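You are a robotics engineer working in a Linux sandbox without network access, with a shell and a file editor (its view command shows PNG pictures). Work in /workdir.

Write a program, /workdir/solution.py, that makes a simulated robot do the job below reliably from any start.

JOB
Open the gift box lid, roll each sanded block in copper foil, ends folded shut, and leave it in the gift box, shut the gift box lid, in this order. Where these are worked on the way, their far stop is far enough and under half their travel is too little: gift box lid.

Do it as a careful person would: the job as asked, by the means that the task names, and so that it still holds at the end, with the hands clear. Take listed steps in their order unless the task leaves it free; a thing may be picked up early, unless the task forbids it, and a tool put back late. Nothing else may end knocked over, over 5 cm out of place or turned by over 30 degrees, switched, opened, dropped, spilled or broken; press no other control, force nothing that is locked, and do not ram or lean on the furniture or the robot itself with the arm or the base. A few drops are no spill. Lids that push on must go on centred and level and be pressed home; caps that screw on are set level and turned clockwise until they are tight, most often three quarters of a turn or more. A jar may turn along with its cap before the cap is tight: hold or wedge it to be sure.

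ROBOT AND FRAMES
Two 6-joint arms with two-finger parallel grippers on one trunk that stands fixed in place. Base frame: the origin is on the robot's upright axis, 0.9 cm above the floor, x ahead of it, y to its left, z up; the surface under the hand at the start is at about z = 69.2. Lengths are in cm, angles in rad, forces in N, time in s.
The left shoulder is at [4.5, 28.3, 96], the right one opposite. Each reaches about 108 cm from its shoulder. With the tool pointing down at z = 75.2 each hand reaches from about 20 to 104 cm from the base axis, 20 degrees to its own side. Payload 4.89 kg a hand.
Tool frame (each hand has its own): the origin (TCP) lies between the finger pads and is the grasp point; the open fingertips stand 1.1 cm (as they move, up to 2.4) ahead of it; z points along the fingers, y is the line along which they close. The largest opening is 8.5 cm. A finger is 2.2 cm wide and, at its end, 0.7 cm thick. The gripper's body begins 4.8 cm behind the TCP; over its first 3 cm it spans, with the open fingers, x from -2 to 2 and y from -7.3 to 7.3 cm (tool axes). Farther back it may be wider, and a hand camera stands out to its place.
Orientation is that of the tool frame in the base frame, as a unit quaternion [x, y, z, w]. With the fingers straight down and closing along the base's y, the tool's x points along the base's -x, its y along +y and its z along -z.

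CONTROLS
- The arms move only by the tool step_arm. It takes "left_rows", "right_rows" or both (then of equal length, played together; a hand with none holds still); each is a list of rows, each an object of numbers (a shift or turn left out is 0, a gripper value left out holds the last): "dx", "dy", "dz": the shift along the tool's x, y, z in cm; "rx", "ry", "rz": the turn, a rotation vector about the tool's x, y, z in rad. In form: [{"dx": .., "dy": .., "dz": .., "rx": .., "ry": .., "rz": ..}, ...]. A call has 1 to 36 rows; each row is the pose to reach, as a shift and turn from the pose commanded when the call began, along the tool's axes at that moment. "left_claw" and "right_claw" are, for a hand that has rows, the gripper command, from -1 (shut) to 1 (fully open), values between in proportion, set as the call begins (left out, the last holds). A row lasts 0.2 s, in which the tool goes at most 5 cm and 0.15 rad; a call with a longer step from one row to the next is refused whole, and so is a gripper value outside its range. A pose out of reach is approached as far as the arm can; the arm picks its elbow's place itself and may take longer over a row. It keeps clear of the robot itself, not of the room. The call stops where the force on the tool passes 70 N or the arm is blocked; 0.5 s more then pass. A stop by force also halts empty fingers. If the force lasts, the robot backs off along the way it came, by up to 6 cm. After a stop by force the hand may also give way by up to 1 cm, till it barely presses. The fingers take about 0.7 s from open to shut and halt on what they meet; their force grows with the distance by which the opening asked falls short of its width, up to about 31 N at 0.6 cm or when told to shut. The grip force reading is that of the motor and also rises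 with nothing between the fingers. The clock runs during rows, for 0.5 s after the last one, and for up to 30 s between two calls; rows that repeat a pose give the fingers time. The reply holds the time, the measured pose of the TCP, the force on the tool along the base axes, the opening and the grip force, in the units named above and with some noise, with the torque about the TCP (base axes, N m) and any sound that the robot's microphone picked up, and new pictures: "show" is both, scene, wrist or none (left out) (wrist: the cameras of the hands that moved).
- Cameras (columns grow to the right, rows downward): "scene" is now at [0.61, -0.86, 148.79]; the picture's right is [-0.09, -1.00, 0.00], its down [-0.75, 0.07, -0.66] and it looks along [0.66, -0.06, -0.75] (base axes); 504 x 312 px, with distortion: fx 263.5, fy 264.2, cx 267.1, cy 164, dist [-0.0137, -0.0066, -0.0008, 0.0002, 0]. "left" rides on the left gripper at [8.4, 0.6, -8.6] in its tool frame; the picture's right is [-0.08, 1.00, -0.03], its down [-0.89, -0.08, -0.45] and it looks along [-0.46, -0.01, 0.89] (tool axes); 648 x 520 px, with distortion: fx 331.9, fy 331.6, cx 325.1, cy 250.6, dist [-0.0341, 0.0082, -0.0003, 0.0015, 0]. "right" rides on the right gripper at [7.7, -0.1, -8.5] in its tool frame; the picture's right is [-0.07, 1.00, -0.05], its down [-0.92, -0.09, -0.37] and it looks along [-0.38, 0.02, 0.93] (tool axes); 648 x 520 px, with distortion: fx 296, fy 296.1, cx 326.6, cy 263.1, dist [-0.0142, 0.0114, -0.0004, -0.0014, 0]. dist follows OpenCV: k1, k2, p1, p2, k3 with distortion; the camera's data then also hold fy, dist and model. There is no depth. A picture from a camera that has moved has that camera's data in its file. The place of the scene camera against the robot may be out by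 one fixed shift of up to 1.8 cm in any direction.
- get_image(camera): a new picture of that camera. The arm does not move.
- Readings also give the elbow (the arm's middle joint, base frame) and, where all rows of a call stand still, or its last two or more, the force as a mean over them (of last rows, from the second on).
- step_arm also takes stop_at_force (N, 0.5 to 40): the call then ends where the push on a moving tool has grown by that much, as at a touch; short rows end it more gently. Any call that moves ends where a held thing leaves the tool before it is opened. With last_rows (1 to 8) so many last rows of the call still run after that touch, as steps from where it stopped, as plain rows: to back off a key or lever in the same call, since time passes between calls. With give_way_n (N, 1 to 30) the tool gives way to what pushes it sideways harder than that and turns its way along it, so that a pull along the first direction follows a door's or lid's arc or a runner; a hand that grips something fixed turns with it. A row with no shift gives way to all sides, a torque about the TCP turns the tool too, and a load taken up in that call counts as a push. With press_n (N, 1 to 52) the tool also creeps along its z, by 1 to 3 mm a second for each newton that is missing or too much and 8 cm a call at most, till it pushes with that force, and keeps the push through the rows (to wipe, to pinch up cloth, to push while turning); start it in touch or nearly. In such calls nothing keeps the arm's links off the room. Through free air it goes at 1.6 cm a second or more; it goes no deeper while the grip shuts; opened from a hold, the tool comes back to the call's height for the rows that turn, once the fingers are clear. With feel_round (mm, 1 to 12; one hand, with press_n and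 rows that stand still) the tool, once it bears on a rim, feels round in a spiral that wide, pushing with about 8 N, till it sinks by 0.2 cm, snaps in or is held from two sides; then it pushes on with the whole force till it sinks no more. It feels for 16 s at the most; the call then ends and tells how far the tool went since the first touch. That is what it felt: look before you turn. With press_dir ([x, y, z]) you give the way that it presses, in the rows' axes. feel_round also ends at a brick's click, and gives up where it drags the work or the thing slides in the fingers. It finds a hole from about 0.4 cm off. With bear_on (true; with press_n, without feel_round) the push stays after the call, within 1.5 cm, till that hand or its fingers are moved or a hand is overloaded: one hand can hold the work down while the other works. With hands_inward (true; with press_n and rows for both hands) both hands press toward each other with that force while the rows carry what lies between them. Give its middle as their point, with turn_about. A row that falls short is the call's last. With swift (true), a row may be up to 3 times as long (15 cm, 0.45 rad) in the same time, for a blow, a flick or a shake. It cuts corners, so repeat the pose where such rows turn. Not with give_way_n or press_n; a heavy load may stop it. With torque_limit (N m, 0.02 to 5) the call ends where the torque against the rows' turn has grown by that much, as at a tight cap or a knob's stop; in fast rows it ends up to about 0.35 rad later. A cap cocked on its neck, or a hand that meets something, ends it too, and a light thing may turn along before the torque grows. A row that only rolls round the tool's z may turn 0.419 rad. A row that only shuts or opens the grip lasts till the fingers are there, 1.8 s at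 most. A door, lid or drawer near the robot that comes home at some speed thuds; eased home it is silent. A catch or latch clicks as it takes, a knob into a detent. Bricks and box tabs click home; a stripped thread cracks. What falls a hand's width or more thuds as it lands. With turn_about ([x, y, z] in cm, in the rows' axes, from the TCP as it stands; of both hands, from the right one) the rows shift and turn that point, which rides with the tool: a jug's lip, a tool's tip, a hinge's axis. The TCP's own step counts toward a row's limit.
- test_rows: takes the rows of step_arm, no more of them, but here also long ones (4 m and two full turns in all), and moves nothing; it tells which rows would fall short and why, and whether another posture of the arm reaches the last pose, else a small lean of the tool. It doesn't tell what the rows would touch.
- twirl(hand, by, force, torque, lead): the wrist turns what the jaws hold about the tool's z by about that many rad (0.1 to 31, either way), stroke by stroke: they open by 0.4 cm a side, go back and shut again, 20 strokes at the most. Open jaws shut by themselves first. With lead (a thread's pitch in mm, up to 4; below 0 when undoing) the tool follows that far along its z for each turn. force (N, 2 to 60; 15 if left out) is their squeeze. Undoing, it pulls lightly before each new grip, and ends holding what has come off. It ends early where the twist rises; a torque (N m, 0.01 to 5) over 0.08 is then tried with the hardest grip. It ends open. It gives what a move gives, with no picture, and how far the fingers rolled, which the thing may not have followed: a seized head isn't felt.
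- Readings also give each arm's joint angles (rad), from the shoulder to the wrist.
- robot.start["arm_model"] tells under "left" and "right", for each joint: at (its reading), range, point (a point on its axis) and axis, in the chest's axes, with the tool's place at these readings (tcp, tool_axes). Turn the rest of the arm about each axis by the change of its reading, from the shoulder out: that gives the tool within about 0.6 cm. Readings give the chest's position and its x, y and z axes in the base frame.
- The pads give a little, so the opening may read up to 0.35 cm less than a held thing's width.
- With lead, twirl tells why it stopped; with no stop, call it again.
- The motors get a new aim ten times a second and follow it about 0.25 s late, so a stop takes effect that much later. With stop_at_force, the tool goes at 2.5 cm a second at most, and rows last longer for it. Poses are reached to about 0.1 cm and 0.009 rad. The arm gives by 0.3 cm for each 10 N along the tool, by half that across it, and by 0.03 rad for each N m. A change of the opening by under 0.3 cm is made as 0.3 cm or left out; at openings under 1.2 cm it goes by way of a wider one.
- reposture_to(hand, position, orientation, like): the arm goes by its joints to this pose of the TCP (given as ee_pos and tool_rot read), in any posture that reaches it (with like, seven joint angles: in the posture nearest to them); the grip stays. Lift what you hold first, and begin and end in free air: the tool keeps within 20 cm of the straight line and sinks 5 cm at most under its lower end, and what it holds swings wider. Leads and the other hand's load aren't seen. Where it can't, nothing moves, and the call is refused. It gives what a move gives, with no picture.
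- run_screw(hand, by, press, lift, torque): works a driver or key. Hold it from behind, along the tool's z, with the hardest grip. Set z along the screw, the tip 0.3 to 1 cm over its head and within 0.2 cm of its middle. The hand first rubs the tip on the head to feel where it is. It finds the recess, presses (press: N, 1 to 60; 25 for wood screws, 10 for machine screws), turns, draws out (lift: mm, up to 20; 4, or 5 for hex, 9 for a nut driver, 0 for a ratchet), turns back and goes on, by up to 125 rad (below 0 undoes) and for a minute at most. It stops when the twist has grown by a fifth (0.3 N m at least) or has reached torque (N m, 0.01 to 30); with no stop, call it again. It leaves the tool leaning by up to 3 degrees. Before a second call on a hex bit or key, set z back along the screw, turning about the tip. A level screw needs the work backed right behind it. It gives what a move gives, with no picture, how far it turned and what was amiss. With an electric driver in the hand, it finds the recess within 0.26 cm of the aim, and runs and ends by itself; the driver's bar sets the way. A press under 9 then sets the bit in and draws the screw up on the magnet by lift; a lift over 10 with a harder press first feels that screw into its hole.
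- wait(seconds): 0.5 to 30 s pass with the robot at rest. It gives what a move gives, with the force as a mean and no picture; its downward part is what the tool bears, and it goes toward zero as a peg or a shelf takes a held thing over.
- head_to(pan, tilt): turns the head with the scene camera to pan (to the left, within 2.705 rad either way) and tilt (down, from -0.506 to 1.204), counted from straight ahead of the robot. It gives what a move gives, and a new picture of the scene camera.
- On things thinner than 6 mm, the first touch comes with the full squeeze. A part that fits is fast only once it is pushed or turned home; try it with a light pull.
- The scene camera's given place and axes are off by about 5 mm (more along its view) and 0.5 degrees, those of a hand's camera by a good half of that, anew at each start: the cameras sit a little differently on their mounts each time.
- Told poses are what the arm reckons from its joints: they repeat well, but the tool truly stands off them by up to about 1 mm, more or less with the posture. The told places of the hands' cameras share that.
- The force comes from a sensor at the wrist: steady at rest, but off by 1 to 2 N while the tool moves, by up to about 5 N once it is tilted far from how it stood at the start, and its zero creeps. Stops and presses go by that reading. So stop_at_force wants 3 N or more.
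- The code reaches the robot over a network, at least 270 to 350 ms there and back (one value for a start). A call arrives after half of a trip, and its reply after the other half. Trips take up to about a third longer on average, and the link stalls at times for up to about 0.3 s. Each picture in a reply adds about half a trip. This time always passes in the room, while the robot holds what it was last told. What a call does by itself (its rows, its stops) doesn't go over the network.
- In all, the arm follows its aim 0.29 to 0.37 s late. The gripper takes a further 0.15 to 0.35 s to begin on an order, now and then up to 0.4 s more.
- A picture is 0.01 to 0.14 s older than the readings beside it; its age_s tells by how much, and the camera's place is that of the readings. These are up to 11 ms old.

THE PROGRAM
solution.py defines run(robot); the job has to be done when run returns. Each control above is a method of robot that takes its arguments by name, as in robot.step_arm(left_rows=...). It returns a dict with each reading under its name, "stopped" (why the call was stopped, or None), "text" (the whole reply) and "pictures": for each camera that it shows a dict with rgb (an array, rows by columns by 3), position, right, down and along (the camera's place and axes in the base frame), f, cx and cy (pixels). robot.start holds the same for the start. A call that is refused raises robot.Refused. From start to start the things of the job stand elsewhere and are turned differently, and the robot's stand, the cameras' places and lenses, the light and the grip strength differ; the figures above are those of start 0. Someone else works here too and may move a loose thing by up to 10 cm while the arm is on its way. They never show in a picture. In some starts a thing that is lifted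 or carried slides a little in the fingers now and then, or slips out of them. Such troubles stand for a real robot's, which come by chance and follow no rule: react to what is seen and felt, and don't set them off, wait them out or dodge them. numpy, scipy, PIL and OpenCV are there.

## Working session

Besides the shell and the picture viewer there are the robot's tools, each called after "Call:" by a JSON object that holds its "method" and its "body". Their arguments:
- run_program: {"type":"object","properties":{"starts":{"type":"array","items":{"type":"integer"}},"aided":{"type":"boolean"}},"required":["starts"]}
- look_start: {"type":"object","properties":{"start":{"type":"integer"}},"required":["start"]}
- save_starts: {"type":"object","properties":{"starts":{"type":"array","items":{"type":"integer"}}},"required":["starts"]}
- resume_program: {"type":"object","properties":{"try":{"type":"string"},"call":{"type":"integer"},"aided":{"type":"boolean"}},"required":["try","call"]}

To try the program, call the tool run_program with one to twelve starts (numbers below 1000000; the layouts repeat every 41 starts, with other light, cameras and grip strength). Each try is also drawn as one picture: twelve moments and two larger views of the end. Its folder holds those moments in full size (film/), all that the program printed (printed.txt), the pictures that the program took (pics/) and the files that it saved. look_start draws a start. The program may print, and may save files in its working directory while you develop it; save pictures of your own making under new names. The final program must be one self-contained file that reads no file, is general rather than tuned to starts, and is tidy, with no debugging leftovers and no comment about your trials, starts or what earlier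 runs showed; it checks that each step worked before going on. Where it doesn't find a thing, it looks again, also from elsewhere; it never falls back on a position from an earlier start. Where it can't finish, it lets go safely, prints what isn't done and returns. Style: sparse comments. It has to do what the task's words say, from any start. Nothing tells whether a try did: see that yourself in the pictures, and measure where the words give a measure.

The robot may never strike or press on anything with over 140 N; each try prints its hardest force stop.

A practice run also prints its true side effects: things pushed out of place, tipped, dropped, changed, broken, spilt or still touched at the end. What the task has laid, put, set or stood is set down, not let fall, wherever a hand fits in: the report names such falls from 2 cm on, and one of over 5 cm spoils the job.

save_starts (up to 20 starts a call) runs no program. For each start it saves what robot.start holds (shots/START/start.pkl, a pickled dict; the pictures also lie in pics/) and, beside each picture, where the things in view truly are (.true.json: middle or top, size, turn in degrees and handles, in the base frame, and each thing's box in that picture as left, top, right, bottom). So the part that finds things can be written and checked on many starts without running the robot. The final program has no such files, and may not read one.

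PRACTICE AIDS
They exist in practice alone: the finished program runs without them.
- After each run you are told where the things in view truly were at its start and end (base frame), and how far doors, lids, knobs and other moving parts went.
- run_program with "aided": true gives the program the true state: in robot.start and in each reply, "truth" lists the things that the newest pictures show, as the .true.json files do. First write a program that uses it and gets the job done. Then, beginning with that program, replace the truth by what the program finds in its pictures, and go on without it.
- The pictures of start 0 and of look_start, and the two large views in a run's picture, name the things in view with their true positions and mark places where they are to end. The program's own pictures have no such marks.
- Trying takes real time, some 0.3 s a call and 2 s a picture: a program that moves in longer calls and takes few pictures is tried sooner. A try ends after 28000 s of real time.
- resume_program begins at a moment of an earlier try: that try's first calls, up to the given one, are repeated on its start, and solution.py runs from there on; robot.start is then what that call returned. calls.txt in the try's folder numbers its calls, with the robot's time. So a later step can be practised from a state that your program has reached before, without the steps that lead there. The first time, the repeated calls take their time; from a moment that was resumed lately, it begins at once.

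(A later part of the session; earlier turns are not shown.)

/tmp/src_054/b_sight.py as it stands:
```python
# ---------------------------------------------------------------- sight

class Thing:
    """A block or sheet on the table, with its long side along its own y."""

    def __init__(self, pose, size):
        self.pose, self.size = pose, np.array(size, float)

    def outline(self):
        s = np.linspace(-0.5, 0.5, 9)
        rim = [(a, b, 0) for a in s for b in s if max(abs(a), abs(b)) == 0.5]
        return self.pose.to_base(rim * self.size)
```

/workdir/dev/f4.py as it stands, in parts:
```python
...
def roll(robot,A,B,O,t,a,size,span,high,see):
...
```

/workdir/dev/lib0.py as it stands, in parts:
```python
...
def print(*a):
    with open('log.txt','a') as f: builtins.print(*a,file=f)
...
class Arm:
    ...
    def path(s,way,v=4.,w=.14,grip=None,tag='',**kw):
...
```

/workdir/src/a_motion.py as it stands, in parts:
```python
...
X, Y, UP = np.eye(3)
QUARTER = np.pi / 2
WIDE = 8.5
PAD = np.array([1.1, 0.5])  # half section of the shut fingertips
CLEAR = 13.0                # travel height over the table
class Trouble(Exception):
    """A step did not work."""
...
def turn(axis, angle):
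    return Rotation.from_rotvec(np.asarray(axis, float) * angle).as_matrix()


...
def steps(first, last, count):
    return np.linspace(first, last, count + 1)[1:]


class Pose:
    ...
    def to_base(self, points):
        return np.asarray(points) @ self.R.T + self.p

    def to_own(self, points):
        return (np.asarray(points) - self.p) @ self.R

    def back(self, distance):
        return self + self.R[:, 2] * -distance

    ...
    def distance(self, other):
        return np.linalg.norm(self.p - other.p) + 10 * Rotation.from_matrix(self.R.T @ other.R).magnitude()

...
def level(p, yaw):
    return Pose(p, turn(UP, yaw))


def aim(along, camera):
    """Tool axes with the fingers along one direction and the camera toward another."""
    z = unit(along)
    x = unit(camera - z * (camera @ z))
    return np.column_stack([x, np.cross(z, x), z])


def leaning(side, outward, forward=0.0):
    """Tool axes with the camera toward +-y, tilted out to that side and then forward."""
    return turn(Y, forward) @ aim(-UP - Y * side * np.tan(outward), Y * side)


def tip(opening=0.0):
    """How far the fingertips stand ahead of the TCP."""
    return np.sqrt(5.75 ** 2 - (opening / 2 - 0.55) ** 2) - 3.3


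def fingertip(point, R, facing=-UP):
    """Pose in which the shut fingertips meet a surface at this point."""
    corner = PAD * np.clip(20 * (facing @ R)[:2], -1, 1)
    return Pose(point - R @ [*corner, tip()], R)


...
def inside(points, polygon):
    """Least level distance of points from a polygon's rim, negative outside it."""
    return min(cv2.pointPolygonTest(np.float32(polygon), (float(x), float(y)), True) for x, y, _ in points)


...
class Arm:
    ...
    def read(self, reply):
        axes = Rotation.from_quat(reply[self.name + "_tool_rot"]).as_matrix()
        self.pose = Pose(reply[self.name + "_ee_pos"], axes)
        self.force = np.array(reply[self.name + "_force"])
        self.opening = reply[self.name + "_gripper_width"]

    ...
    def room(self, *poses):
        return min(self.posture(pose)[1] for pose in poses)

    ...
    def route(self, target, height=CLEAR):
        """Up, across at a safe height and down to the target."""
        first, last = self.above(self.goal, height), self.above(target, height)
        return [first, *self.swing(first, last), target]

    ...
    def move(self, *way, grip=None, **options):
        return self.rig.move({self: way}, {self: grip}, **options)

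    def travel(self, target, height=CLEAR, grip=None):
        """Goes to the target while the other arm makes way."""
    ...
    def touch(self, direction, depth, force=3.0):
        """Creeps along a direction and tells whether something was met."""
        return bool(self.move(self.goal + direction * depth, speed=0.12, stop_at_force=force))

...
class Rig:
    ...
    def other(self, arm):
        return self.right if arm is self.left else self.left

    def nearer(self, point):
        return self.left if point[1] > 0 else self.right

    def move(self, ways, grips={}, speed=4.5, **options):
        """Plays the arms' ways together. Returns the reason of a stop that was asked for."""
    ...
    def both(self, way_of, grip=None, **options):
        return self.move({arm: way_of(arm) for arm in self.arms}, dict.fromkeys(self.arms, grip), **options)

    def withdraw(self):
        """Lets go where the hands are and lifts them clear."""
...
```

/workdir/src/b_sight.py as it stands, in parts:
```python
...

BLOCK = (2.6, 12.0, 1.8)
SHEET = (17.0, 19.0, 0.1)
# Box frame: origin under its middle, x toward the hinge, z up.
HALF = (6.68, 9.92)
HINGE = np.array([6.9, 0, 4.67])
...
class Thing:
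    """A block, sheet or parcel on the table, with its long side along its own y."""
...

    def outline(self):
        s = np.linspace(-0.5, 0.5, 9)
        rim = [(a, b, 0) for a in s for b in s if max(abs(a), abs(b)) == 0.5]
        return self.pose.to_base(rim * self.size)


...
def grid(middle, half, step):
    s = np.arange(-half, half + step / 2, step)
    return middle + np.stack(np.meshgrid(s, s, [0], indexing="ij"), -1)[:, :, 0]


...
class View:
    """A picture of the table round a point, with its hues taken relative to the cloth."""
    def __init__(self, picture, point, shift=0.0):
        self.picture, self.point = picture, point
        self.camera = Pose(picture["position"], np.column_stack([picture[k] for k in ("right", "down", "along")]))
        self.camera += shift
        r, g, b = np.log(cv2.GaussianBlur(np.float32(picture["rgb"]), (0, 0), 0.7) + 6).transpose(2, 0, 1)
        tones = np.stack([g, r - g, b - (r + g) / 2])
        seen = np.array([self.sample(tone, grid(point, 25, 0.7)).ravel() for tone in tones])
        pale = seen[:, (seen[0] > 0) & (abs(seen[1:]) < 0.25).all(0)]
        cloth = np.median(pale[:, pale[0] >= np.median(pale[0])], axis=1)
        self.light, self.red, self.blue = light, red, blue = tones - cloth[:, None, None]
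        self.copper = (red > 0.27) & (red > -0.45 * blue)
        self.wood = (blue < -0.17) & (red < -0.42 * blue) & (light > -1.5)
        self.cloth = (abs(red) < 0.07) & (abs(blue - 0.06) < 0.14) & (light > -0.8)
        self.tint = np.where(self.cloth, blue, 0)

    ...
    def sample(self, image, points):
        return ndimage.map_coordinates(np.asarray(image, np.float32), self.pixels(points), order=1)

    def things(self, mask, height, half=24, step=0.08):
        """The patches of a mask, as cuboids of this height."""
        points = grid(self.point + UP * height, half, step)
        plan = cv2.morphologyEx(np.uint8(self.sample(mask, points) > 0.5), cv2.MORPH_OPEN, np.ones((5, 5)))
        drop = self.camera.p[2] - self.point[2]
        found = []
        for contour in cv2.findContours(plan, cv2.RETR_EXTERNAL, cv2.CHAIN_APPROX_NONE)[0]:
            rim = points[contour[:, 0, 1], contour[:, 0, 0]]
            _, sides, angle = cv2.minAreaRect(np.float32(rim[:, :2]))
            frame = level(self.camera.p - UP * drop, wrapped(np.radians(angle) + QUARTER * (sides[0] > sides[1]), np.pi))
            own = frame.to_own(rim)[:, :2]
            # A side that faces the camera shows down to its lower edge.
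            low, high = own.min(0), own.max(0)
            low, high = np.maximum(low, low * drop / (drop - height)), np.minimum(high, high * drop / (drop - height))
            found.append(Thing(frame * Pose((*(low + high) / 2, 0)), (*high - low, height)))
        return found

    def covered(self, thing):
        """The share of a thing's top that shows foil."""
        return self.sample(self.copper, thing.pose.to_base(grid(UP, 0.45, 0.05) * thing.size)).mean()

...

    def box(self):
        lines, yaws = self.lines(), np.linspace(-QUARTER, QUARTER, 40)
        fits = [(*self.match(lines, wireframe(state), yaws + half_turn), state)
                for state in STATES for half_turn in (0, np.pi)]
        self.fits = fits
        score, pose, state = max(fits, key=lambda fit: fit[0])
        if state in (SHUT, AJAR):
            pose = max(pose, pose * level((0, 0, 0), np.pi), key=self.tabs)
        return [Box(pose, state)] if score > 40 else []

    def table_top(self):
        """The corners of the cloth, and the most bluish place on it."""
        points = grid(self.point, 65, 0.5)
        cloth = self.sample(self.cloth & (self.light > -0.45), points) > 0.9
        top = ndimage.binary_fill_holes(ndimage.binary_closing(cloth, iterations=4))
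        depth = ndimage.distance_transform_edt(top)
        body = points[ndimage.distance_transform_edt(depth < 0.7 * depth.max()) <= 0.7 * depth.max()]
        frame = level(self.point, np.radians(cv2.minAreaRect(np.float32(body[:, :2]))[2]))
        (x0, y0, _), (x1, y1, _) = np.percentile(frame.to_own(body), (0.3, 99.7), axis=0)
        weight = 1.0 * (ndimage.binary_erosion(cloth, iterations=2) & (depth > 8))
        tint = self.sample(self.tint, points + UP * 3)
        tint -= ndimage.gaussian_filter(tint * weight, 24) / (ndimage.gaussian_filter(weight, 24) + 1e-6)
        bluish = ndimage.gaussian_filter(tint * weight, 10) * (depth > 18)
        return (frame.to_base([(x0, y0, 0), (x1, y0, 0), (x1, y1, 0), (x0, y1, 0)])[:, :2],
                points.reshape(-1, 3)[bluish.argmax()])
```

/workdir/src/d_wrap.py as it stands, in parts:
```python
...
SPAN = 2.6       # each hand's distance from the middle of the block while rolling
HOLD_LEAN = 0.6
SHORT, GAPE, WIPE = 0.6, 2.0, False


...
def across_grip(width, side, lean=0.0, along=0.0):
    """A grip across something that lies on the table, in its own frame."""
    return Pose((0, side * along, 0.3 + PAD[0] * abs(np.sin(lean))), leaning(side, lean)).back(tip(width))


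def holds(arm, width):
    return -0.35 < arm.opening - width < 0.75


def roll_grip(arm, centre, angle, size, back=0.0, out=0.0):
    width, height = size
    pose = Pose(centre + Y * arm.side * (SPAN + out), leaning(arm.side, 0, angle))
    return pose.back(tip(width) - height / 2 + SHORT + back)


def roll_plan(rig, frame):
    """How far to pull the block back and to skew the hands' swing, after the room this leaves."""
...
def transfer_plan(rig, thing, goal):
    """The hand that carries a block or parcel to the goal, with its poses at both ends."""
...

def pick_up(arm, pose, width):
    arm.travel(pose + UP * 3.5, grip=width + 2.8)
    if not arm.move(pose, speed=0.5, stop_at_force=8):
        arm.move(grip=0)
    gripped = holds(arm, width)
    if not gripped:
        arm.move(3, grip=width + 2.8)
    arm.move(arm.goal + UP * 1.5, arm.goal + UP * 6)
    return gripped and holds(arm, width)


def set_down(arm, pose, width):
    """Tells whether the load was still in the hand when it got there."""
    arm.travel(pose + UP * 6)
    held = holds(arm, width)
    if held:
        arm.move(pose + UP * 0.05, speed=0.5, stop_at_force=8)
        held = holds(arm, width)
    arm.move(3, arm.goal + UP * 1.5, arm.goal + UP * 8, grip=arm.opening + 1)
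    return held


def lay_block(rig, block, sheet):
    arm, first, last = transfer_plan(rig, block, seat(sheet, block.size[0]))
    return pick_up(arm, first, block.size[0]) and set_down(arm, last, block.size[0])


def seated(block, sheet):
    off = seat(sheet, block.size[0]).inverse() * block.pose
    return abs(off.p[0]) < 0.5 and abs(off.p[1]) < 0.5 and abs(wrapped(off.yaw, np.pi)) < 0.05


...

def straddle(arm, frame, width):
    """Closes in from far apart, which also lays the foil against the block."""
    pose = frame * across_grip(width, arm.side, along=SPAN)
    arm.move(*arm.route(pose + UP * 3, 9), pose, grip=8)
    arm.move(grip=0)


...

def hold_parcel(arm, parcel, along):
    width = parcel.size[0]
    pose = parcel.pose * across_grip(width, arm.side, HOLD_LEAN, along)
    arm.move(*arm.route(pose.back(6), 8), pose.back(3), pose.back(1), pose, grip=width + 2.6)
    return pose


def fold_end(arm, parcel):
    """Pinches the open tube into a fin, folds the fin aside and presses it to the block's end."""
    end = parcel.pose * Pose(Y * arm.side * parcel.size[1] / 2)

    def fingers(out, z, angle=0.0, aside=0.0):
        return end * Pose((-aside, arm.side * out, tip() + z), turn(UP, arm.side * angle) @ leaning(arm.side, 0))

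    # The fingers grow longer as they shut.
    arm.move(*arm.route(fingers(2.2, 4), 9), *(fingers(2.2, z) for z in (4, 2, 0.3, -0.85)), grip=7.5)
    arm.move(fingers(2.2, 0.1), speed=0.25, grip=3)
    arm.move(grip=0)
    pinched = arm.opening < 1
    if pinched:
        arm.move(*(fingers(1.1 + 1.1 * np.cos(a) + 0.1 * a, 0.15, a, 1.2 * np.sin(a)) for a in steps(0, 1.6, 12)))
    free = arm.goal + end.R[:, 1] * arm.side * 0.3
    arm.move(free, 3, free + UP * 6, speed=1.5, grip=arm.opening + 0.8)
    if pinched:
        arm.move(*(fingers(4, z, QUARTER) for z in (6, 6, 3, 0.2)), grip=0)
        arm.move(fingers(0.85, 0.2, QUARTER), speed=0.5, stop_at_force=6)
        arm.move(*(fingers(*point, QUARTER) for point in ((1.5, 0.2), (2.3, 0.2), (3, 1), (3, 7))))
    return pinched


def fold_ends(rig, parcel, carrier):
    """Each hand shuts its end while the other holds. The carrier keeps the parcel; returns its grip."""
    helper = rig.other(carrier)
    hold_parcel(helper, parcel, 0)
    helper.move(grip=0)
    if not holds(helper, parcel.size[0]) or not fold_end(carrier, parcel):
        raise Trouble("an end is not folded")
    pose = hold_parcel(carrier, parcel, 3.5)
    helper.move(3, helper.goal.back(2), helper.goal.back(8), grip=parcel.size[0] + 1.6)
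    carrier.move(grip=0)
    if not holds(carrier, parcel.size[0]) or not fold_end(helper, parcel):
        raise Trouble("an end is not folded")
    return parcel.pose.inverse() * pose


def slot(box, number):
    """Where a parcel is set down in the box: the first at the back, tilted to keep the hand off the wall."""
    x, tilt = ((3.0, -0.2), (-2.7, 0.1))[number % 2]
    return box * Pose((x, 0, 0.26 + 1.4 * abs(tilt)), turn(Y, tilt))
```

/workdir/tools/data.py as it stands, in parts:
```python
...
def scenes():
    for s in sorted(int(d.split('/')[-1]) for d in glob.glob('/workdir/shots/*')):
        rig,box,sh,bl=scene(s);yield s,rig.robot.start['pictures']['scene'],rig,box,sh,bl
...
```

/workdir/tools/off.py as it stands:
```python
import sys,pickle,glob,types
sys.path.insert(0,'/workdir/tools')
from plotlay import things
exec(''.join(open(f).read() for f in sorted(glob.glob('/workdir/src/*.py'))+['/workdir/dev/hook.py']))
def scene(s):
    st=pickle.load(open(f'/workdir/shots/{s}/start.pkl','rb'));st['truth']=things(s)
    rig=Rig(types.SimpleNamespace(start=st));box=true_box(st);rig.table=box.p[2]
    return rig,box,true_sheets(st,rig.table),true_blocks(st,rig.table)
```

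View /tmp/m.png

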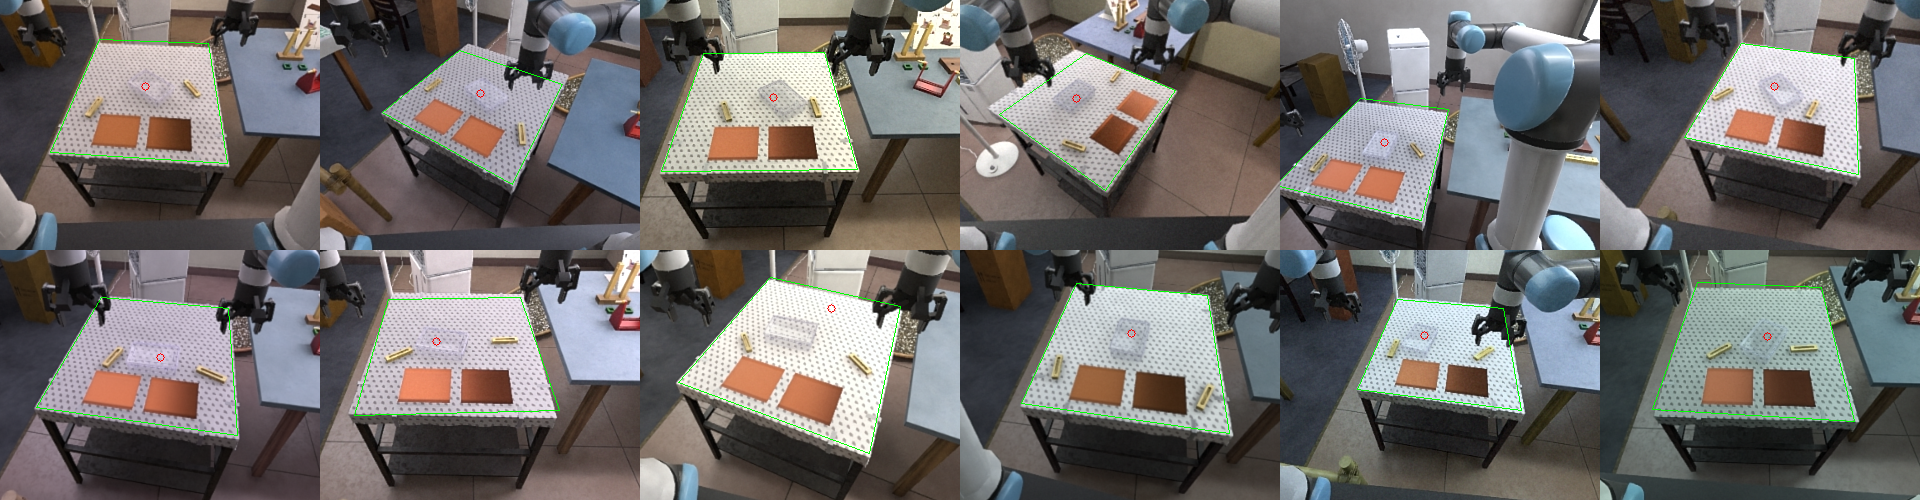

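```bash
cd /workdir && python3 - <<'E'
s=open('src/b_sight.py').read()
a=s.index('    def table_top(self):')
s=s[:a]+'''    def table_top(self):
        """The corners of the cloth."""
        points = grid(self.point, 65, 0.5)
        cloth = self.sample(self.cloth & (self.light > -0.45), points) > 0.9
        depth = ndimage.distance_transform_edt(ndimage.binary_fill_holes(ndimage.binary_closing(cloth, iterations=4)))
        radius = 0.7 * depth.max()
        body = points[ndimage.distance_transform_edt(depth < radius) <= radius]
        frame = level(self.point, np.radians(cv2.minAreaRect(np.float32(body[:, :2]))[2]))
        (x0, y0, _), (x1, y1, _) = np.percentile(frame.to_own(body), (0.3, 99.7), axis=0)
        return frame.to_base([(x0, y0, 0), (x1, y0, 0), (x1, y1, 0), (x0, y1, 0)])[:, :2]

    def bluish_places(self, top):
        """Where on the table the box may be, the likeliest place first."""
        points = grid(self.point, 65, 0.5)
        weight = 1.0 * ndimage.binary_erosion(self.sample(self.cloth, points + UP * HINGE[2]) > 0.9, iterations=3)
        tint = self.sample(self.tint, points + UP * HINGE[2])
        tint = ndimage.white_tophat(np.where(weight, tint, np.median(tint[weight > 0])), 11)
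        bluish = ndimage.gaussian_filter((tint - np.median(tint[weight > 0])) * weight, 12)
        peaks = (bluish == ndimage.maximum_filter(bluish, 25)) & (bluish != 0)
        return [point for point in points[peaks][np.argsort(-bluish[peaks])] if inside([point], top) > 7][:5]


def nearest(things, point, reach=np.inf):
    return sorted((thing for thing in things if thing.distance(point) < reach), key=lambda thing: thing.distance(point))


class Eye:
    def __init__(self, rig):
        self.rig = rig
        self.mount = {arm: np.zeros(3) for arm in rig.arms}
        self.glare = dict.fromkeys(rig.arms, 0)
        self.top = None

    def picture(self, camera):
        return self.rig.robot.get_image(camera=camera)["pictures"][camera]

    def overview(self, pan=None):
        """A view from the head; given a pan, with the hands out of the way."""
        if pan is not None:
            self.rig.both(lambda arm: arm.route(Pose((42, 38 * arm.side, self.rig.table + 30), aim(-UP, -X))))
            self.rig.robot.head_to(pan=pan, tilt=0.85)
        return View(self.picture("scene"), np.array([70, 0, self.rig.table]))

    def look(self, point, distance, yaw=0.0, arms=None):
        """A view from the hand that is best placed for it and not dazzled."""
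        options = []
        for arm, lean in itertools.product(arms or self.rig.arms, (0, 0.25, 0.5, 0.75, 1)):
            pose = Pose(point, turn(Y, -lean) @ turn(UP, yaw) @ aim(-UP, -X)).back(distance)
            cost = 20 * (lean + max(0, 1 - arm.room(pose))) + 0.2 * arm.goal.distance(pose)
            options.append((cost + self.glare[arm] - 0.5 * arm.side * point[1], arm, pose))
        _, arm, pose = min(options, key=lambda option: option[0])
        if arm.goal.distance(pose) > 4 or arm.opening < WIDE - 1:
            arm.travel(pose, grip=WIDE)
        view = View(self.picture(arm.name), point, arm.pose.R @ self.mount[arm])
        self.glare[arm] = max(0, view.exposure - 200)
        return view

    def survey(self):
        """Finds the table's height and the things on it."""
        views = []
        for pan in (None, 0.0, 0.35, -0.35):
            view = self.overview(pan)
            top = view.table_top()
            sheets, blocks = ([thing for thing in kind(view) if inside([thing.pose.p], top) > -2]
                              for kind in (View.sheets, View.blocks))
            views.append((sheets, blocks, top, view))
            if len(sheets) == len(blocks) > 1:
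                break
        sheets, blocks, self.top, view = max(views, key=lambda seen: len(seen[0]) * len(seen[1]))
        if not sheets or not blocks:
            raise Trouble("the foil or the blocks are not found")
        places = view.bluish_places(self.top)
        self.feel_table(max(sheets, key=lambda sheet: sheet.pose.p[1]))
        for arm in self.rig.arms:
            self.calibrate(arm, max(sheets, key=lambda sheet: arm.side * sheet.pose.p[1]))
        rough, sheets = sheets[0], [self.find_sheet(sheet) for sheet in sheets]
        self.top += (sheets[0].pose.p - rough.pose.p)[:2]
        return sheets, [self.find_block(block) for block in blocks], self.find(View.boxes, places, 22)

    def feel_table(self, sheet):
        arm = self.rig.nearer(sheet.pose.p)
        arm.travel(fingertip(sheet.pose.p + UP * 3, leaning(arm.side, 0)), grip=0)
        if not arm.touch(-UP, 6):
            raise Trouble("the table is not met")
        self.rig.table = arm.pose.p[2] - tip() + 0.05

    def on_table(self, point):
        return np.array([*point[:2], self.rig.table])

    def calibrate(self, arm, sheet):
        """Finds where a hand's camera truly sits, from views of one sheet that have to agree."""
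        middle = self.on_table(sheet.pose.p)
        rows = [np.eye(5, 6) * 0.05]
        for yaw, aside in ((-arm.side * QUARTER, 0), (0, 6 * arm.side), (0, -6 * arm.side)):
            view = self.look(middle + sheet.pose.R[:, 1] * aside, 21, sheet.pose.yaw + yaw, [arm])
            for seen in nearest(view.sheets(), middle, 8):
                middle = seen.pose.p if len(rows) == 1 else middle
                ray = seen.pose.p - view.camera.p
                effect = np.c_[np.eye(2), -ray[:2] / ray[2]] @ arm.pose.R
                rows.append(np.c_[effect, np.eye(2), (middle - seen.pose.p)[:2]])
        rows = np.vstack(rows)
        mount = np.linalg.lstsq(rows[:, :5], rows[:, 5], rcond=None)[0][:3]
        if np.linalg.norm(mount) < 1.8:
            self.mount[arm] = mount

    def lookouts(self, kind, places):
        """The places close up, then from higher up and from the sides, then what the head sees."""
        for rise, aside in ((0, 0), (12, 0), (4, 9), (4, -9)):
            yield from ((place + Y * aside, rise) for place in places[:None if not rise else 1])
        view = self.overview(0.0)
        if kind is View.boxes:
            yield from ((place, 4) for place in view.bluish_places(self.top))
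        else:
            yield from ((thing.pose.p, 0) for thing in nearest(kind(view), places[0])
                        if inside([thing.pose.p], self.top) > -3)

    def find(self, kind, places, distance=18):
        """Searches till a thing of this kind is seen close up and in the middle of the view."""
        for point, rise in self.lookouts(kind, places):
            for _ in range(3):
                seen = nearest(kind(self.look(self.on_table(point), distance + rise)), point, 13)
                if not seen:
                    break
                if not rise and seen[0].distance(point) < 4.5:
                    return seen[0]
                point, rise = seen[0].pose.p, 0
        raise Trouble("a thing is not found any more")

    def find_box(self, box):
        return self.find(View.boxes, [box.pose.p], 22)

    def find_block(self, block):
        return self.find(View.blocks, [block.pose.p])

    def find_sheet(self, sheet):
        return self.find_foil(View.sheets, sheet)

    def find_foil(self, kind, foil):
        """Foil that touches other foil has no outline of its own; it then only has to cover its place."""
        def seen(view):
            found = kind(view)
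            return [foil] if not nearest(found, foil.pose.p, 13) and view.covered(foil) > 0.9 else found

        return self.find(seen, [foil.pose.p])

'''
s=s.replace('''    def things(self, mask, height, half=24, step=0.08):
        """The patches of a mask, as cuboids of this height."""
        points = grid(self.point + UP * height, half, step)
        plan = cv2.morphologyEx(np.uint8(self.sample(mask, points) > 0.5), cv2.MORPH_OPEN, np.ones((5, 5)))
        drop = self.camera.p[2] - self.point[2]
''','''    def things(self, mask, height, least, most):
        """The patches of a mask, as cuboids of this height, whose width and length lie within bounds."""
        drop = self.camera.p[2] - self.point[2]
        points = grid(self.point + UP * height, 0.9 * drop, drop / 350)
        plan = cv2.morphologyEx(np.uint8(self.sample(mask, points) > 0.5), cv2.MORPH_OPEN, np.ones((5, 5)))
''')
s=s.replace('''            found.append(Thing(frame * Pose((*(low + high) / 2, 0)), (*high - low, height)))
        return found
''','''            if all(least < high - low) and all(high - low < most):
                found.append(Thing(frame * Pose((*(low + high) / 2, 0)), (*high - low, height)))
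        return found

    def sheets(self):
        return self.things(self.copper, 0.1, (14.5, 16.5), (19.5, 21.5))

    def blocks(self):
        found = self.things(self.wood, BLOCK_HEIGHT, (1.4, 9.5), (4.2, 15))
        for block in found:
            width, length, _ = block.size
            sides = BLOCK_SHAPE * length, length, BLOCK_HEIGHT
            block.size[:] = sides if width > 0.88 * sides[0] else sides[::-1]
        return found

    def tubes(self):
        return self.things(self.copper, 2.0, (1.5, 16.5), (8, 24))

    def parcels(self):
        return self.things(self.copper, 2.0, (1.5, 10), (7, 17.5))
''')
s=s.replace('''BLOCK = (2.6, 12.0, 1.8)
SHEET = (17.0, 19.0, 0.1)
''','''BLOCK_SHAPE = 0.216  # width to length
BLOCK_HEIGHT = 1.8
''').replace("def box(self)","def boxes(self)")
s=s.replace('''    def outline(self):''','''    def distance(self, point):
        return np.hypot(*(self.pose.p - point)[:2])

    def outline(self):''')
s=s.replace("        self.copper = ","        self.exposure = np.exp(cloth[0] + cloth[1] / 2 + cloth[2])\n        self.copper = ")
open('src/b_sight.py','w').write(s)
E
cat > /tmp/v12.py <<'E'
import sys;sys.path.insert(0,'/workdir/tools')
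from data import *
E=[]
for s,c,rig,box,sh,bl in scenes():
    v=View(c,np.array([70,0,69.5]));top=v.table_top();P=v.bluish_places(top)
    S,B=([t for t in k(v) if inside([t.pose.p],top)>-2] for k in(View.sheets,View.blocks))
    e=[max(min([t.distance(u.pose.p) for t in F]+[99]) for u in G) for F,G in((S,sh),(B,bl))]
    eb=[np.linalg.norm((b-box.p)[:2]) for b in P]+[99]
    E.append([*e,eb[0],len(P)])
    if len(S)!=2 or len(B)!=2 or eb[0]>10 or max(e)>5: print(s,len(S),len(B),np.array(e),np.array(eb))
print(np.percentile(E,[0,50,90,100],axis=0),len(E))
E
python3 /tmp/v12.py
```

```text
2 2 3 [2.34 2.86] [ 6.16 30.96 50.57 99.  ]
5 2 2 [2.49 3.18] [10.56  4.98 99.  ]
7 2 2 [1.24 1.75] [45.09 20.12 39.07  8.33 16.9  99.  ]
17 2 2 [3.51 4.19] [10.15 37.65 37.98 99.  ]
24 2 2 [1.05 1.4 ] [33.44  7.19 39.03  6.94 99.  ]
25 2 3 [1.81 1.81] [ 4.08 42.71 99.  ]
26 2 2 [3.22 4.13] [23.33 11.88 42.17 33.61 99.  ]
39 2 2 [3.38 4.19] [11.4  35.25 31.8  99.  ]
45 2 3 [0.52 0.76] [ 4.1  43.15 38.5  99.  ]
[[ 0.23  0.29  1.1   1.  ]
 [ 1.67  1.86  5.47  3.  ]
 [ 2.88  3.44 10.27  4.  ]
 [ 3.51  4.19 45.09  5.  ]] 48
```

Call:
{"method": "save_starts", "body": {"starts": [500,501,502,503,504,505,506,507,508,509,510,511,512,513,514,515,516,517,518,519]}}

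```text
shots/500: start.pkl, pics/000_scene.true.json, pics/000_right.true.json, pics/000_left.true.json
shots/501: start.pkl, pics/000_scene.true.json, pics/000_right.true.json, pics/000_left.true.json
shots/502: start.pkl, pics/000_scene.true.json, pics/000_right.true.json, pics/000_left.true.json
shots/503: start.pkl, pics/000_scene.true.json, pics/000_right.true.json, pics/000_left.true.json
shots/504: start.pkl, pics/000_scene.true.json, pics/000_right.true.json, pics/000_left.true.json
shots/505: start.pkl, pics/000_scene.true.json, pics/000_right.true.json, pics/000_left.true.json
shots/506: start.pkl, pics/000_scene.true.json, pics/000_right.true.json, pics/000_left.true.json
shots/507: start.pkl, pics/000_scene.true.json, pics/000_right.true.json, pics/000_left.true.json
shots/508: start.pkl, pics/000_scene.true.json, pics/000_right.true.json, pics/000_left.true.json
shots/509: start.pkl, pics/000_scene.true.json, pics/000_right.true.json, pics/000_left.true.json
shots/510: start.pkl, pics/000_scene.true.json, pics/000_right.true.json, pics/000_left.true.json
shots/511: start.pkl, pics/000_scene.true.json, pics/000_right.true.json, pics/000_left.true.json
shots/512: start.pkl, pics/000_scene.true.json, pics/000_right.true.json, pics/000_left.true.json
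shots/513: start.pkl, pics/000_scene.true.json, pics/000_right.true.json, pics/000_left.true.json
shots/514: start.pkl, pics/000_scene.true.json, pics/000_right.true.json, pics/000_left.true.json
shots/515: start.pkl, pics/000_scene.true.json, pics/000_right.true.json, pics/000_left.true.json
shots/516: start.pkl, pics/000_scene.true.json, pics/000_right.true.json, pics/000_left.true.json
shots/517: start.pkl, pics/000_scene.true.json, pics/000_right.true.json, pics/000_left.true.json
shots/518: start.pkl, pics/000_scene.true.json, pics/000_right.true.json, pics/000_left.true.json
shots/519: start.pkl, pics/000_scene.true.json, pics/000_right.true.json, pics/000_left.true.json
```

Call:
{"method": "save_starts", "body": {"starts": [520,521,522,523,524,525,526,527,528,529,530,531,532,533,534,535,536,537,538,539]}}

```text
shots/520: start.pkl, pics/000_scene.true.json, pics/000_right.true.json, pics/000_left.true.json
shots/521: start.pkl, pics/000_scene.true.json, pics/000_right.true.json, pics/000_left.true.json
shots/522: start.pkl, pics/000_scene.true.json, pics/000_right.true.json, pics/000_left.true.json
shots/523: start.pkl, pics/000_scene.true.json, pics/000_right.true.json, pics/000_left.true.json
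shots/524: start.pkl, pics/000_scene.true.json, pics/000_right.true.json, pics/000_left.true.json
shots/525: start.pkl, pics/000_scene.true.json, pics/000_right.true.json, pics/000_left.true.json
shots/526: start.pkl, pics/000_scene.true.json, pics/000_right.true.json, pics/000_left.true.json
shots/527: start.pkl, pics/000_scene.true.json, pics/000_right.true.json, pics/000_left.true.json
shots/528: start.pkl, pics/000_scene.true.json, pics/000_right.true.json, pics/000_left.true.json
shots/529: start.pkl, pics/000_scene.true.json, pics/000_right.true.json, pics/000_left.true.json
shots/530: start.pkl, pics/000_scene.true.json, pics/000_right.true.json, pics/000_left.true.json
shots/531: start.pkl, pics/000_scene.true.json, pics/000_right.true.json, pics/000_left.true.json
shots/532: start.pkl, pics/000_scene.true.json, pics/000_right.true.json, pics/000_left.true.json
shots/533: start.pkl, pics/000_scene.true.json, pics/000_right.true.json, pics/000_left.true.json
shots/534: start.pkl, pics/000_scene.true.json, pics/000_right.true.json, pics/000_left.true.json
shots/535: start.pkl, pics/000_scene.true.json, pics/000_right.true.json, pics/000_left.true.json
shots/536: start.pkl, pics/000_scene.true.json, pics/000_right.true.json, pics/000_left.true.json
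shots/537: start.pkl, pics/000_scene.true.json, pics/000_right.true.json, pics/000_left.true.json
shots/538: start.pkl, pics/000_scene.true.json, pics/000_right.true.json, pics/000_left.true.json
shots/539: start.pkl, pics/000_scene.true.json, pics/000_right.true.json, pics/000_left.true.json
```

```bash
cd /workdir && cat > /tmp/v13.py <<'E'
import sys;sys.path.insert(0,'/workdir/tools')
from data import *
g=ndimage.gaussian_filter
E=[];F=[]
for s,c,rig,box,sh,bl in scenes():
    v=View(c,np.array([70,0,69.5]));top=v.table_top()
    for t in v.blocks():
        F.append((min(t.distance(u.pose.p) for u in bl)<6,inside([t.pose.p],top),s))
    if len([t for t in v.sheets() if inside([t.pose.p],top)>2])!=2:print('sheets',s)
    P=grid(v.point,65,.5);G=P+UP*3
    m=np.zeros(P.shape[:2],np.uint8);cv2.fillPoly(m,[np.int32((top-P[0,0,:2])*2)[:,::-1]],1);m=ndimage.binary_erosion(m,iterations=12)
    w=1.*(ndimage.binary_erosion(v.sample(v.cloth,G)>.9,iterations=3)&m);t=v.sample(v.tint,G);l=v.sample(v.light,G)
    mean=lambda a,s:g(a*w,s)/(g(w,s)+1e-6)
    sm=mean(t,2.5);row=[]
    gr=np.hypot(*np.gradient(sm))
    for b in(g((t-mean(t,24))*w,10),g((t-mean(t,16))*w,10),g((sm-mean(t,12)).clip(0)*w,12),g(gr*w,12),g(ndimage.white_tophat(np.where(w,sm,1),45).clip(0,.1)*w,10),g((sm-ndimage.median_filter(np.where(w,sm,mean(t,20))[::3,::3],23).repeat(3,0).repeat(3,1))*w,10)):
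        row.append(np.linalg.norm((P.reshape(-1,3)[b.argmax()]-box.p)[:2]))
    E.append(row)
print(np.percentile(E,[50,90,95,100],axis=0),(np.array(E)>11).sum(0))
print(sum(f[0] for f in F),2*len(E),sorted(round(f[1],1) for f in F if f[0])[:4],sorted((round(f[1],1),f[2]) for f in F if not f[0])[-6:])
E
python3 /tmp/v13.py
```

```text
[[ 3.74  5.21  4.52  6.3   2.04  4.  ]
 [ 8.85 10.03  9.9  10.25  4.14  8.67]
 [ 9.59 10.59 10.82 11.07  5.67  9.84]
 [32.79 11.94 11.49 15.4  34.25 10.71]] [1 4 5 5 1 0]
175 176 [6.2, 6.4, 6.6, 6.8] [(-4.3, 23), (-2.6, 37), (-2.6, 517), (-2.0, 25), (-1.1, 2), (-1.1, 45)]
```

```bash
cd /workdir && python3 - <<'E'
s=open('src/b_sight.py').read()
a=s.index('    def bluish_places');b=s.index('def nearest(')
s=s[:a]+'''    def bluish_places(self, top):
        """Where on the table the box may be, the likeliest place first."""
        points = grid(self.point + UP * 3, 65, 0.5)
        within = cv2.fillPoly(np.zeros(points.shape[:2], np.uint8), [np.int32((top - points[0, 0, :2]) * 2)[:, ::-1]])
        bare = (ndimage.binary_erosion(self.sample(self.cloth, points) > 0.9, iterations=3)
                & ndimage.binary_erosion(within, iterations=12))
        total, weight = (ndimage.gaussian_filter(a * bare, 2.5) for a in (self.sample(self.tint, points), 1.0))
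        tint = np.where(bare, total / (weight + 1e-6), 1)
        bluish = ndimage.gaussian_filter(np.minimum(ndimage.white_tophat(tint, 45), 0.1) * bare, 10)
        peaks = (bluish == ndimage.maximum_filter(bluish, 25)) & (bluish > 0)
        return list(points[peaks][np.argsort(-bluish[peaks])][:5])


'''+s[b:]
s=s.replace("if inside([thing.pose.p], top) > -2]","if inside([thing.pose.p], top) > 2]").replace("self.top) > -3)","self.top) > 0)")
open('src/b_sight.py','w').write(s)
E
sed -i 's/top)>-2/top)>2/' /tmp/v12.py; python3 /tmp/v12.py
```

```text
Traceback (most recent call last):
  File "/tmp/v12.py", line 5, in <module>
    v=View(c,np.array([70,0,69.5]));top=v.table_top();P=v.bluish_places(top)
                                                        ~~~~~~~~~~~~~~~^^^^^
  File "<string>", line 464, in bluish_places
cv2.error: OpenCV(4.12.0) :-1: error: (-5:Bad argument) in function 'fillPoly'
> Overload resolution failed:
>  - fillPoly() missing required argument 'color' (pos 3)
>  - fillPoly() missing required argument 'color' (pos 3)
```

```bash
cd /workdir && python3 - <<'E'
s=open('src/b_sight.py').read()
s=s.replace('''        within = cv2.fillPoly(np.zeros(points.shape[:2], np.uint8), [np.int32((top - points[0, 0, :2]) * 2)[:, ::-1]])
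''','''        corners = np.int32((top - points[0, 0, :2]) / 0.5)
        within = cv2.fillPoly(np.zeros(points.shape[:2], np.uint8), [corners], 1).T
''')
open('src/b_sight.py','w').write(s)
E
python3 /tmp/v12.py
```

```text
26 2 2 [3.22 4.13] [34.25 20.15 13.89 99.  ]
516 2 1 [ 1.11 46.84] [ 1.   43.62 45.45 99.  ]
[[ 0.23  0.29  0.22  1.  ]
 [ 1.71  2.02  2.04  3.  ]
 [ 2.85  3.44  4.14  4.  ]
 [ 3.51 46.84 34.25  5.  ]] 88
```

```bash
cd /workdir && cat > /tmp/v14.py <<'E'
import sys;sys.path.insert(0,'/workdir/tools')
from data import *
ims=[]
for s in(516,26):
    rig,box,sh,bl=scene(s);c=rig.robot.start['pictures']['scene'];v=View(c,np.array([70,0,69.5]))
    print([t.size for t in v.things(v.wood,1.8,(0,0),(9,20)) if min(t.distance(u.pose.p) for u in bl)<8])
    sl=np.s_[70:220,130:380]
    for a in(c['rgb'][...,::-1],np.dstack([np.uint8(v.wood*255 if s>99 else (v.tint*3000+80).clip(0,255))]*3)):ims.append(cv2.resize(a[sl],None,fx=1.9,fy=1.9,interpolation=0))
cv2.imwrite('/tmp/m.png',np.hstack(ims))
E
python3 /tmp/v14.py
```

```text
[array([ 1.37, 10.42,  1.8 ]), array([ 1.78, 10.78,  1.8 ])]
[array([ 2.79, 11.  ,  1.8 ]), array([ 2.01, 11.12,  1.8 ])]
```

View /tmp/m.png

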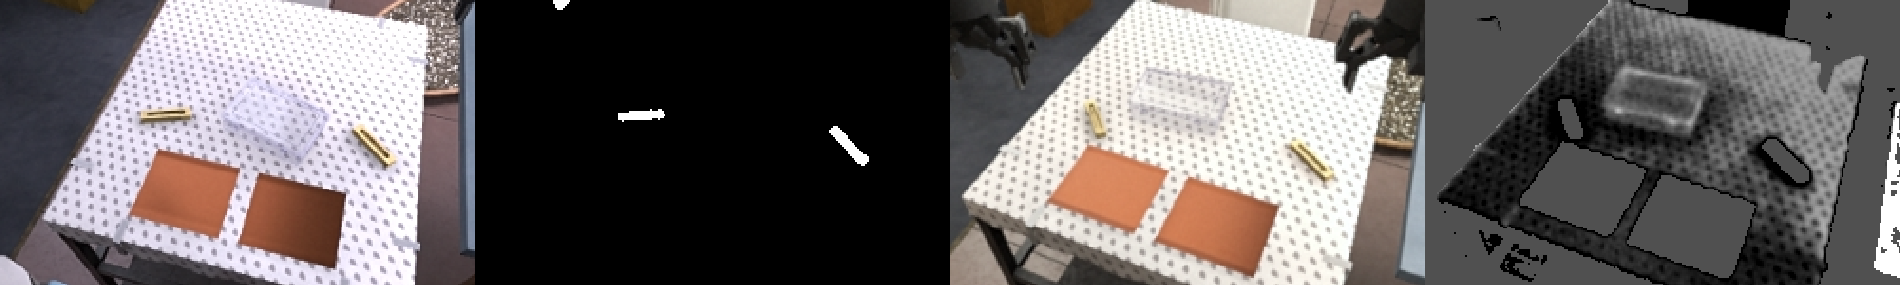

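```bash
cd /workdir && python3 - <<'E'
s=open('src/b_sight.py').read()
s=s.replace("        self.camera += shift\n","        self.camera += shift\n        self.drop = self.camera.p[2] - point[2]\n")
s=s.replace("(blue < -0.17) &","(blue < np.interp(self.drop, (30, 75), (-0.17, -0.1))) &")
s=s.replace("        drop = self.camera.p[2] - self.point[2]\n","        drop = self.drop\n").replace("(1.4, 9.5), (4.2, 15)","(1.2, 9.5), (4.8, 15.5)")
open('src/b_sight.py','w').write(s)
E
python3 /tmp/v12.py; cp src/b_sight.py /tmp/b_keep.py; python3 - <<'E'
s=open('/workdir/src/b_sight.py').read()
s=s.replace("        tint = np.where(bare, total / (weight + 1e-6), 1)\n","").replace("        total, weight = (ndimage.gaussian_filter(a * bare, 2.5) for a in (self.sample(self.tint, points), 1.0))\n",'''        tint = self.sample(self.tint, points) * bare
        near, far = (ndimage.gaussian_filter(tint, size) / (ndimage.gaussian_filter(1.0 * bare, size) + 1e-6)
                     for size in (2.5, 20))
        tint = np.where(bare, near - far, 1)
''')
open('/workdir/src/b_sight.py','w').write(s)
E
python3 /tmp/v12.py
```

```text
26 2 2 [3.22 4.49] [34.25 20.15 13.89 99.  ]
[[ 0.23  0.42  0.22  1.  ]
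 [ 1.71  2.08  2.04  3.  ]
 [ 2.85  3.62  4.14  4.  ]
 [ 3.51  4.49 34.25  5.  ]] 88
17 2 2 [3.51 4.35] [10.63 32.39 34.89 99.  ]
[[ 0.23  0.42  0.03  1.  ]
 [ 1.71  2.08  2.96  3.  ]
 [ 2.85  3.62  5.27  5.  ]
 [ 3.51  4.49 10.63  5.  ]] 88
```

```bash
cd /workdir && python3 - <<'E'
s=open('src/d_wrap.py').read()
s=s.replace("SHORT, GAPE, WIPE = 0.6, 2.0, False\n","").replace("height / 2 + SHORT + back","height / 2 + 0.2 + back")
a=s.index('def pick_up(');b=s.index('def seated(')
s=s[:a]+'''def pick_up(arm, pose, width):
    for spare in (2.6, 1.0):
        arm.travel(pose + UP * 3.5, CLEAR if spare > 1 else 0, grip=width + spare)
        arm.move(pose, speed=0.5, stop_at_force=8)
        if arm.pose.p[2] < pose.p[2] + 0.4:
            arm.move(pose, grip=0)
            break
    gripped = abs(arm.opening - width) < 0.9
    if not gripped:
        arm.move(3, grip=width + 1.5)
    arm.move(arm.goal + UP * 1.5, arm.goal + UP * 4)
    return gripped and arm.opening > 1.2


def set_down(arm, pose):
    """Tells whether the load was still in the hand when it got there."""
    arm.travel(pose + UP * 6, 9)
    if arm.opening > 1.2:
        arm.move(pose + UP * 0.05, speed=0.5, stop_at_force=8)
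    held = arm.opening > 1.2
    arm.move(3, arm.goal + UP * 1.5, arm.goal + UP * 8, grip=arm.opening + 1)
    return held


def transfer(rig, thing, goal):
    arm, first, last = transfer_plan(rig, thing, goal)
    return pick_up(arm, first, thing.size[0]) and set_down(arm, last)


'''+s[b:]
a=s.index('def straddle(');b=s.index('def hold_parcel(')
s=s[:a]+'''class Roll:
    """A block that is turned hand over hand, so that it winds up its sheet."""

    def __init__(self, rig, frame, block):
        self.rig, self.frame, self.block = rig, frame, block
        self.holder = rig.nearer(frame.p)
        _, self.pull, self.bias = roll_plan(rig, frame)
        self.quarters = 0

    @property
    def size(self):
        return np.roll(self.block.size[[0, 2]], self.quarters)

    def grip(self, arm, centre, angle, *offsets):
        return self.frame * roll_grip(arm, centre, angle, np.roll(self.size, arm is not self.holder), *offsets)

    def wind(self, quarters):
        for _ in range(3):
            try:
                self.take()
                self.turn_to(quarters)
                arm = self.holder
                arm.move(3, arm.goal + UP * 2, arm.goal + UP * 9, grip=self.size[0] + 1.5)
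                return Thing(self.frame, (self.size[0] + 0.2, self.block.size[1], self.size[1] + 0.2))
            except Trouble:
                self.rig.withdraw()
        raise Trouble("the block cannot be rolled")

    def take(self):
        """Closes in from far apart, which also lays the foil against the block. The width tells which face is up."""
        arm = self.holder
        pose = self.frame * across_grip(self.size[0], arm.side, along=SPAN)
        arm.travel(pose + UP * 3, 9, grip=8)
        arm.move(pose, speed=1.5)
        arm.move(grip=0)
        self.quarters += int(np.argmin(abs(self.size + 0.1 - arm.opening)))
        self.check(arm, self.size[0])
        if self.pull:
            self.frame = self.frame * Pose(-X * self.pull)
            arm.move(pose + UP * 0.2, pose + UP * 0.2 + self.frame.R[:, 0] * -self.pull, speed=1.0)
            self.pull = 0

    def check(self, arm, width):
        if not holds(arm, width):
            raise Trouble("the block is not in the hand")

    def turn_to(self, quarters):
        """Between two hand-overs the block dips to the table, which creases the foil."""
        first, last = self.bias - QUARTER / 2, self.bias + QUARTER / 2
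        way = []
        while self.quarters < quarters:
            low, high = UP * (self.size[1] / 2 + 0.35), np.array([1.2, 0, 3.4 if self.quarters < 2 else 2.5])
            way += self.sweep(low, high, last)[1:]
            if self.quarters == 0:
                self.smooth_flap(way, self.frame * Pose(high, turn(Y, first)))
                way = []
            self.hand_over(way, high, first, last)
            low = UP * (self.size[1] / 2 + 0.35)
            if self.quarters > 2:
                way = self.sweep(low, high, first)[::-1]
            else:
                way = [self.grip(self.holder, high, angle) for angle in steps(first, 0, 7)]
                way += [self.grip(self.holder, low + (high - low) * s, 0) for s in (0.6, 0.25, 0)]
        self.holder.move(*way)
        self.check(self.holder, self.size[0])

    def sweep(self, low, high, angle):
        return [self.grip(self.holder, low + (high - low) * np.sin(QUARTER * s), angle * s)
                for s in np.linspace(0, 1, 7)]

    def smooth_flap(self, way, held):
        """The free hand's fingers pass either side of the holding ones and wipe the flap onto the block."""
        arm = self.rig.other(self.holder)
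        width, height = self.size

        def fork(back, out=0.0, gap=0.25):
            point = height / 2 + gap + PAD[0], arm.side * (out - 0.6), width / 2 + back + tip(WIDE)
            return held * Pose(point, aim(-UP, -X))

        nearing = [*arm.route(fork(5, 16), 0), fork(5, 8), fork(5, 3), fork(5), fork(2)]
        self.rig.move({self.holder: way, arm: nearing}, {arm: WIDE})
        arm.move(fork(-2.2), fork(-1, 0, 0.6), fork(6, 0, 0.6), speed=0.9)

    def hand_over(self, way, centre, first, last):
        giver, taker = self.holder, self.rig.other(self.holder)
        width, height = self.size
        if way:
            ready = taker.rows([self.grip(taker, centre + UP * 2, 0, 5, 14), self.grip(taker, centre, first, 5, 12)], 4)
        else:
            ready = taker.rows(taker.route(self.grip(taker, centre, first, 6, 8), 0), 4)
        nearing = [self.grip(taker, centre, first, *offsets)
                   for offsets in ((5, 8), (5, 4), (5, 1), (4.5, 0), (3.5, 0), (2.3, 0), (1.1, 0), (0, 0))]
        self.rig.move({giver: way, taker: [*ready, max(0, len(way) - len(ready)), *nearing]}, {taker: height + 3})
        self.check(giver, width)
        taker.move(grip=0)
        self.check(taker, height)
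        leaving = [self.grip(giver, centre, last, *offsets) for offsets in ((1, 0), (2.5, 0), (4, 3), (5, 7.5), (5, 12))]
        giver.move(4, *leaving, grip=width + 1.3)
        self.check(taker, height)
        self.holder = taker
        self.quarters += 1


'''+s[b:]
a=s.index('def hold_parcel(');b=s.index('def fold_end(')
s=s[:a]+'''def hold_parcel(arm, parcel):
    width = parcel.size[0]
    pose = parcel.pose * across_grip(width, arm.side, HOLD_LEAN, 1.5)
    arm.travel(pose.back(6), 8, grip=width + 2.6)
    arm.move(pose.back(3), pose.back(1), pose)
    arm.move(grip=0)
    return holds(arm, width)


'''+s[b:]
a=s.index('def fold_ends(');b=s.index('def slot(')
s=s[:a]+s[b:]
open('src/d_wrap.py','w').write(s)
E
grep -E "fold_end|hold_parcel|set_down" runs/054_start1/log.txt | cut -c1-120; grep -hE "^Q|RAISE" runs/055_start{90,99,109}/log.txt | sed 's/array//g; s/  */ /g; s/, \[1[0-9]\.[^]]*\]//' | grep -oE "w [0-9.]+ [0-9.]+" | tr '\n' ';'
```

```text
47 [141] set_down L34 p[52.62 16.27 78.58] f[0 -0 -0] w2.64
48 [144] set_down L12 p[52.8 16.2 72.93] f[-0 -1 1] w2.64 touch12
49 [147] set_down L6 p[52.75 16.23 80.97] f[-0 0 0] w3.64
56 [163] set_down L6 p[52.24 16.41 79.19] f[0 0 0] w2.64
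57 [166] set_down L12 p[52.27 16.41 73.16] f[0 0 0] w2.64
58 [169] set_down L6 p[52.21 16.43 81.19] f[0 0 -0] w3.64
91 [270] hold_parcel R12 p[52.61 14.88 73.18] f[0 -0 -2] w5.45
92 [271] fold_ends R1 p[52.6 14.87 73.2 ] f[0 -0 -1] w2.81
93 [276] fold_end L16 p[53.58 24.58 71.96] f[-0 -0 0] w7.52
94 [278] fold_end L4 p[53.63 24.59 72.9 ] f[-0 0 0] w3.04
95 [284] fold_end L1 p[53.55 24.49 72.93] f[-3 -2 0] w0.24
96 [287] fold_end L12 p[52.16 23.71 72.94] f[-4 1 1] w0.2
97 [290] fold_end L8 p[52.34 24.01 78.9 ] f[-0 0 -0] w1.0
98 [292] fold_end L3 p[53.75 26.36 73.02] f[-1 0 1] w0.0
99 [294] fold_end L7 p[53.48 23.29 73.05] f[1 4 0] w0.0
100 [296] fold_end L5 p[53.68 25.34 79.85] f[-0 -0 -0] w0.0
101 [301] hold_parcel L20 p[53.27 21.13 73.29] f[0 2 1] w5.4
102 [304] fold_ends R6 p[52.18 10.39 79.8 ] f[0 -0 -2] w4.4
103 [305] fold_ends L1 p[53.27 21.14 73.3 ] f[1 2 1] w2.81
104 [309] fold_end R12 p[51.96 7.94 71.91] f[-0 0 0] w7.48
105 [311] fold_end R4 p[51.96 7.95 72.87] f[-0 0 -1] w3.0
106 [317] fold_end R1 p[52.01 7.99 72.91] f[1 1 -1] w0.28
107 [320] fold_end R12 p[50.7 8.98 72.87] f[-6 -3 1] w0.2
108 [323] fold_end R8 p[50.8 8.71 78.92] f[-0 0 -1] w1.0
109 [325] fold_end R3 p[51.78 6.15 72.98] f[-0 -0 -0] w0.0
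110 [327] fold_end R7 p[52.04 8.67 72.95] f[-0 -1 -1] w0.0 touch7
111 [329] fold_end R5 p[51.91 7.2 79.83] f[-0 0 -1] w0.0
112 [334] set_down L20 p[76.58 6.2 79.7 ] f[1 2 -0] w2.81 R20 p[51.86 -22.06 87.29] f[-0 0 -0] w0.0
113 [338] set_down L12 p[76.59 6.28 73.75] f[1 2 1] w2.81
114 [340] set_down L6 p[76.53 6.19 81.71] f[1 2 0] w3.8
w 2.51 8.53;w 2.51 8.53;w 2.51 4.83;w 2.51 1.89;w 3.83 1.89;w 1.84 5.51;w 1.84 2.65;w 3.16 2.65;w 2.65 4.89;w 2.65 1.76;w 3.83 1.76;w 1.76 5.51;w 1.76 2.67;w 3.08 2.67;w 2.67 3.08;w 2.56 8.52;w 2.56 8.52;w 2.56 4.84;w 2.72 1.8;w 3.76 1.8;w 1.8 5.48;w 1.8 2.68;w 3.12 2.68;w 2.68 4.8;w 2.68 1.96;w 3.76 1.96;w 1.92 5.56;w 1.92 2.68;w 3.12 2.68;w 2.68 3.12;w 2.52 8.53;w 2.52 8.53;w 2.52 4.72;w 2.56 1.88;w 3.84 1.83;w 1.83 5.56;w 1.83 2.67;w 3.04 2.65;w 2.67 4.76;w 2.65 1.88;w 3.84 1.88;w 1.83 5.56;w 1.83 2.67;w 2.95 2.67;w 2.67 2.95;
```

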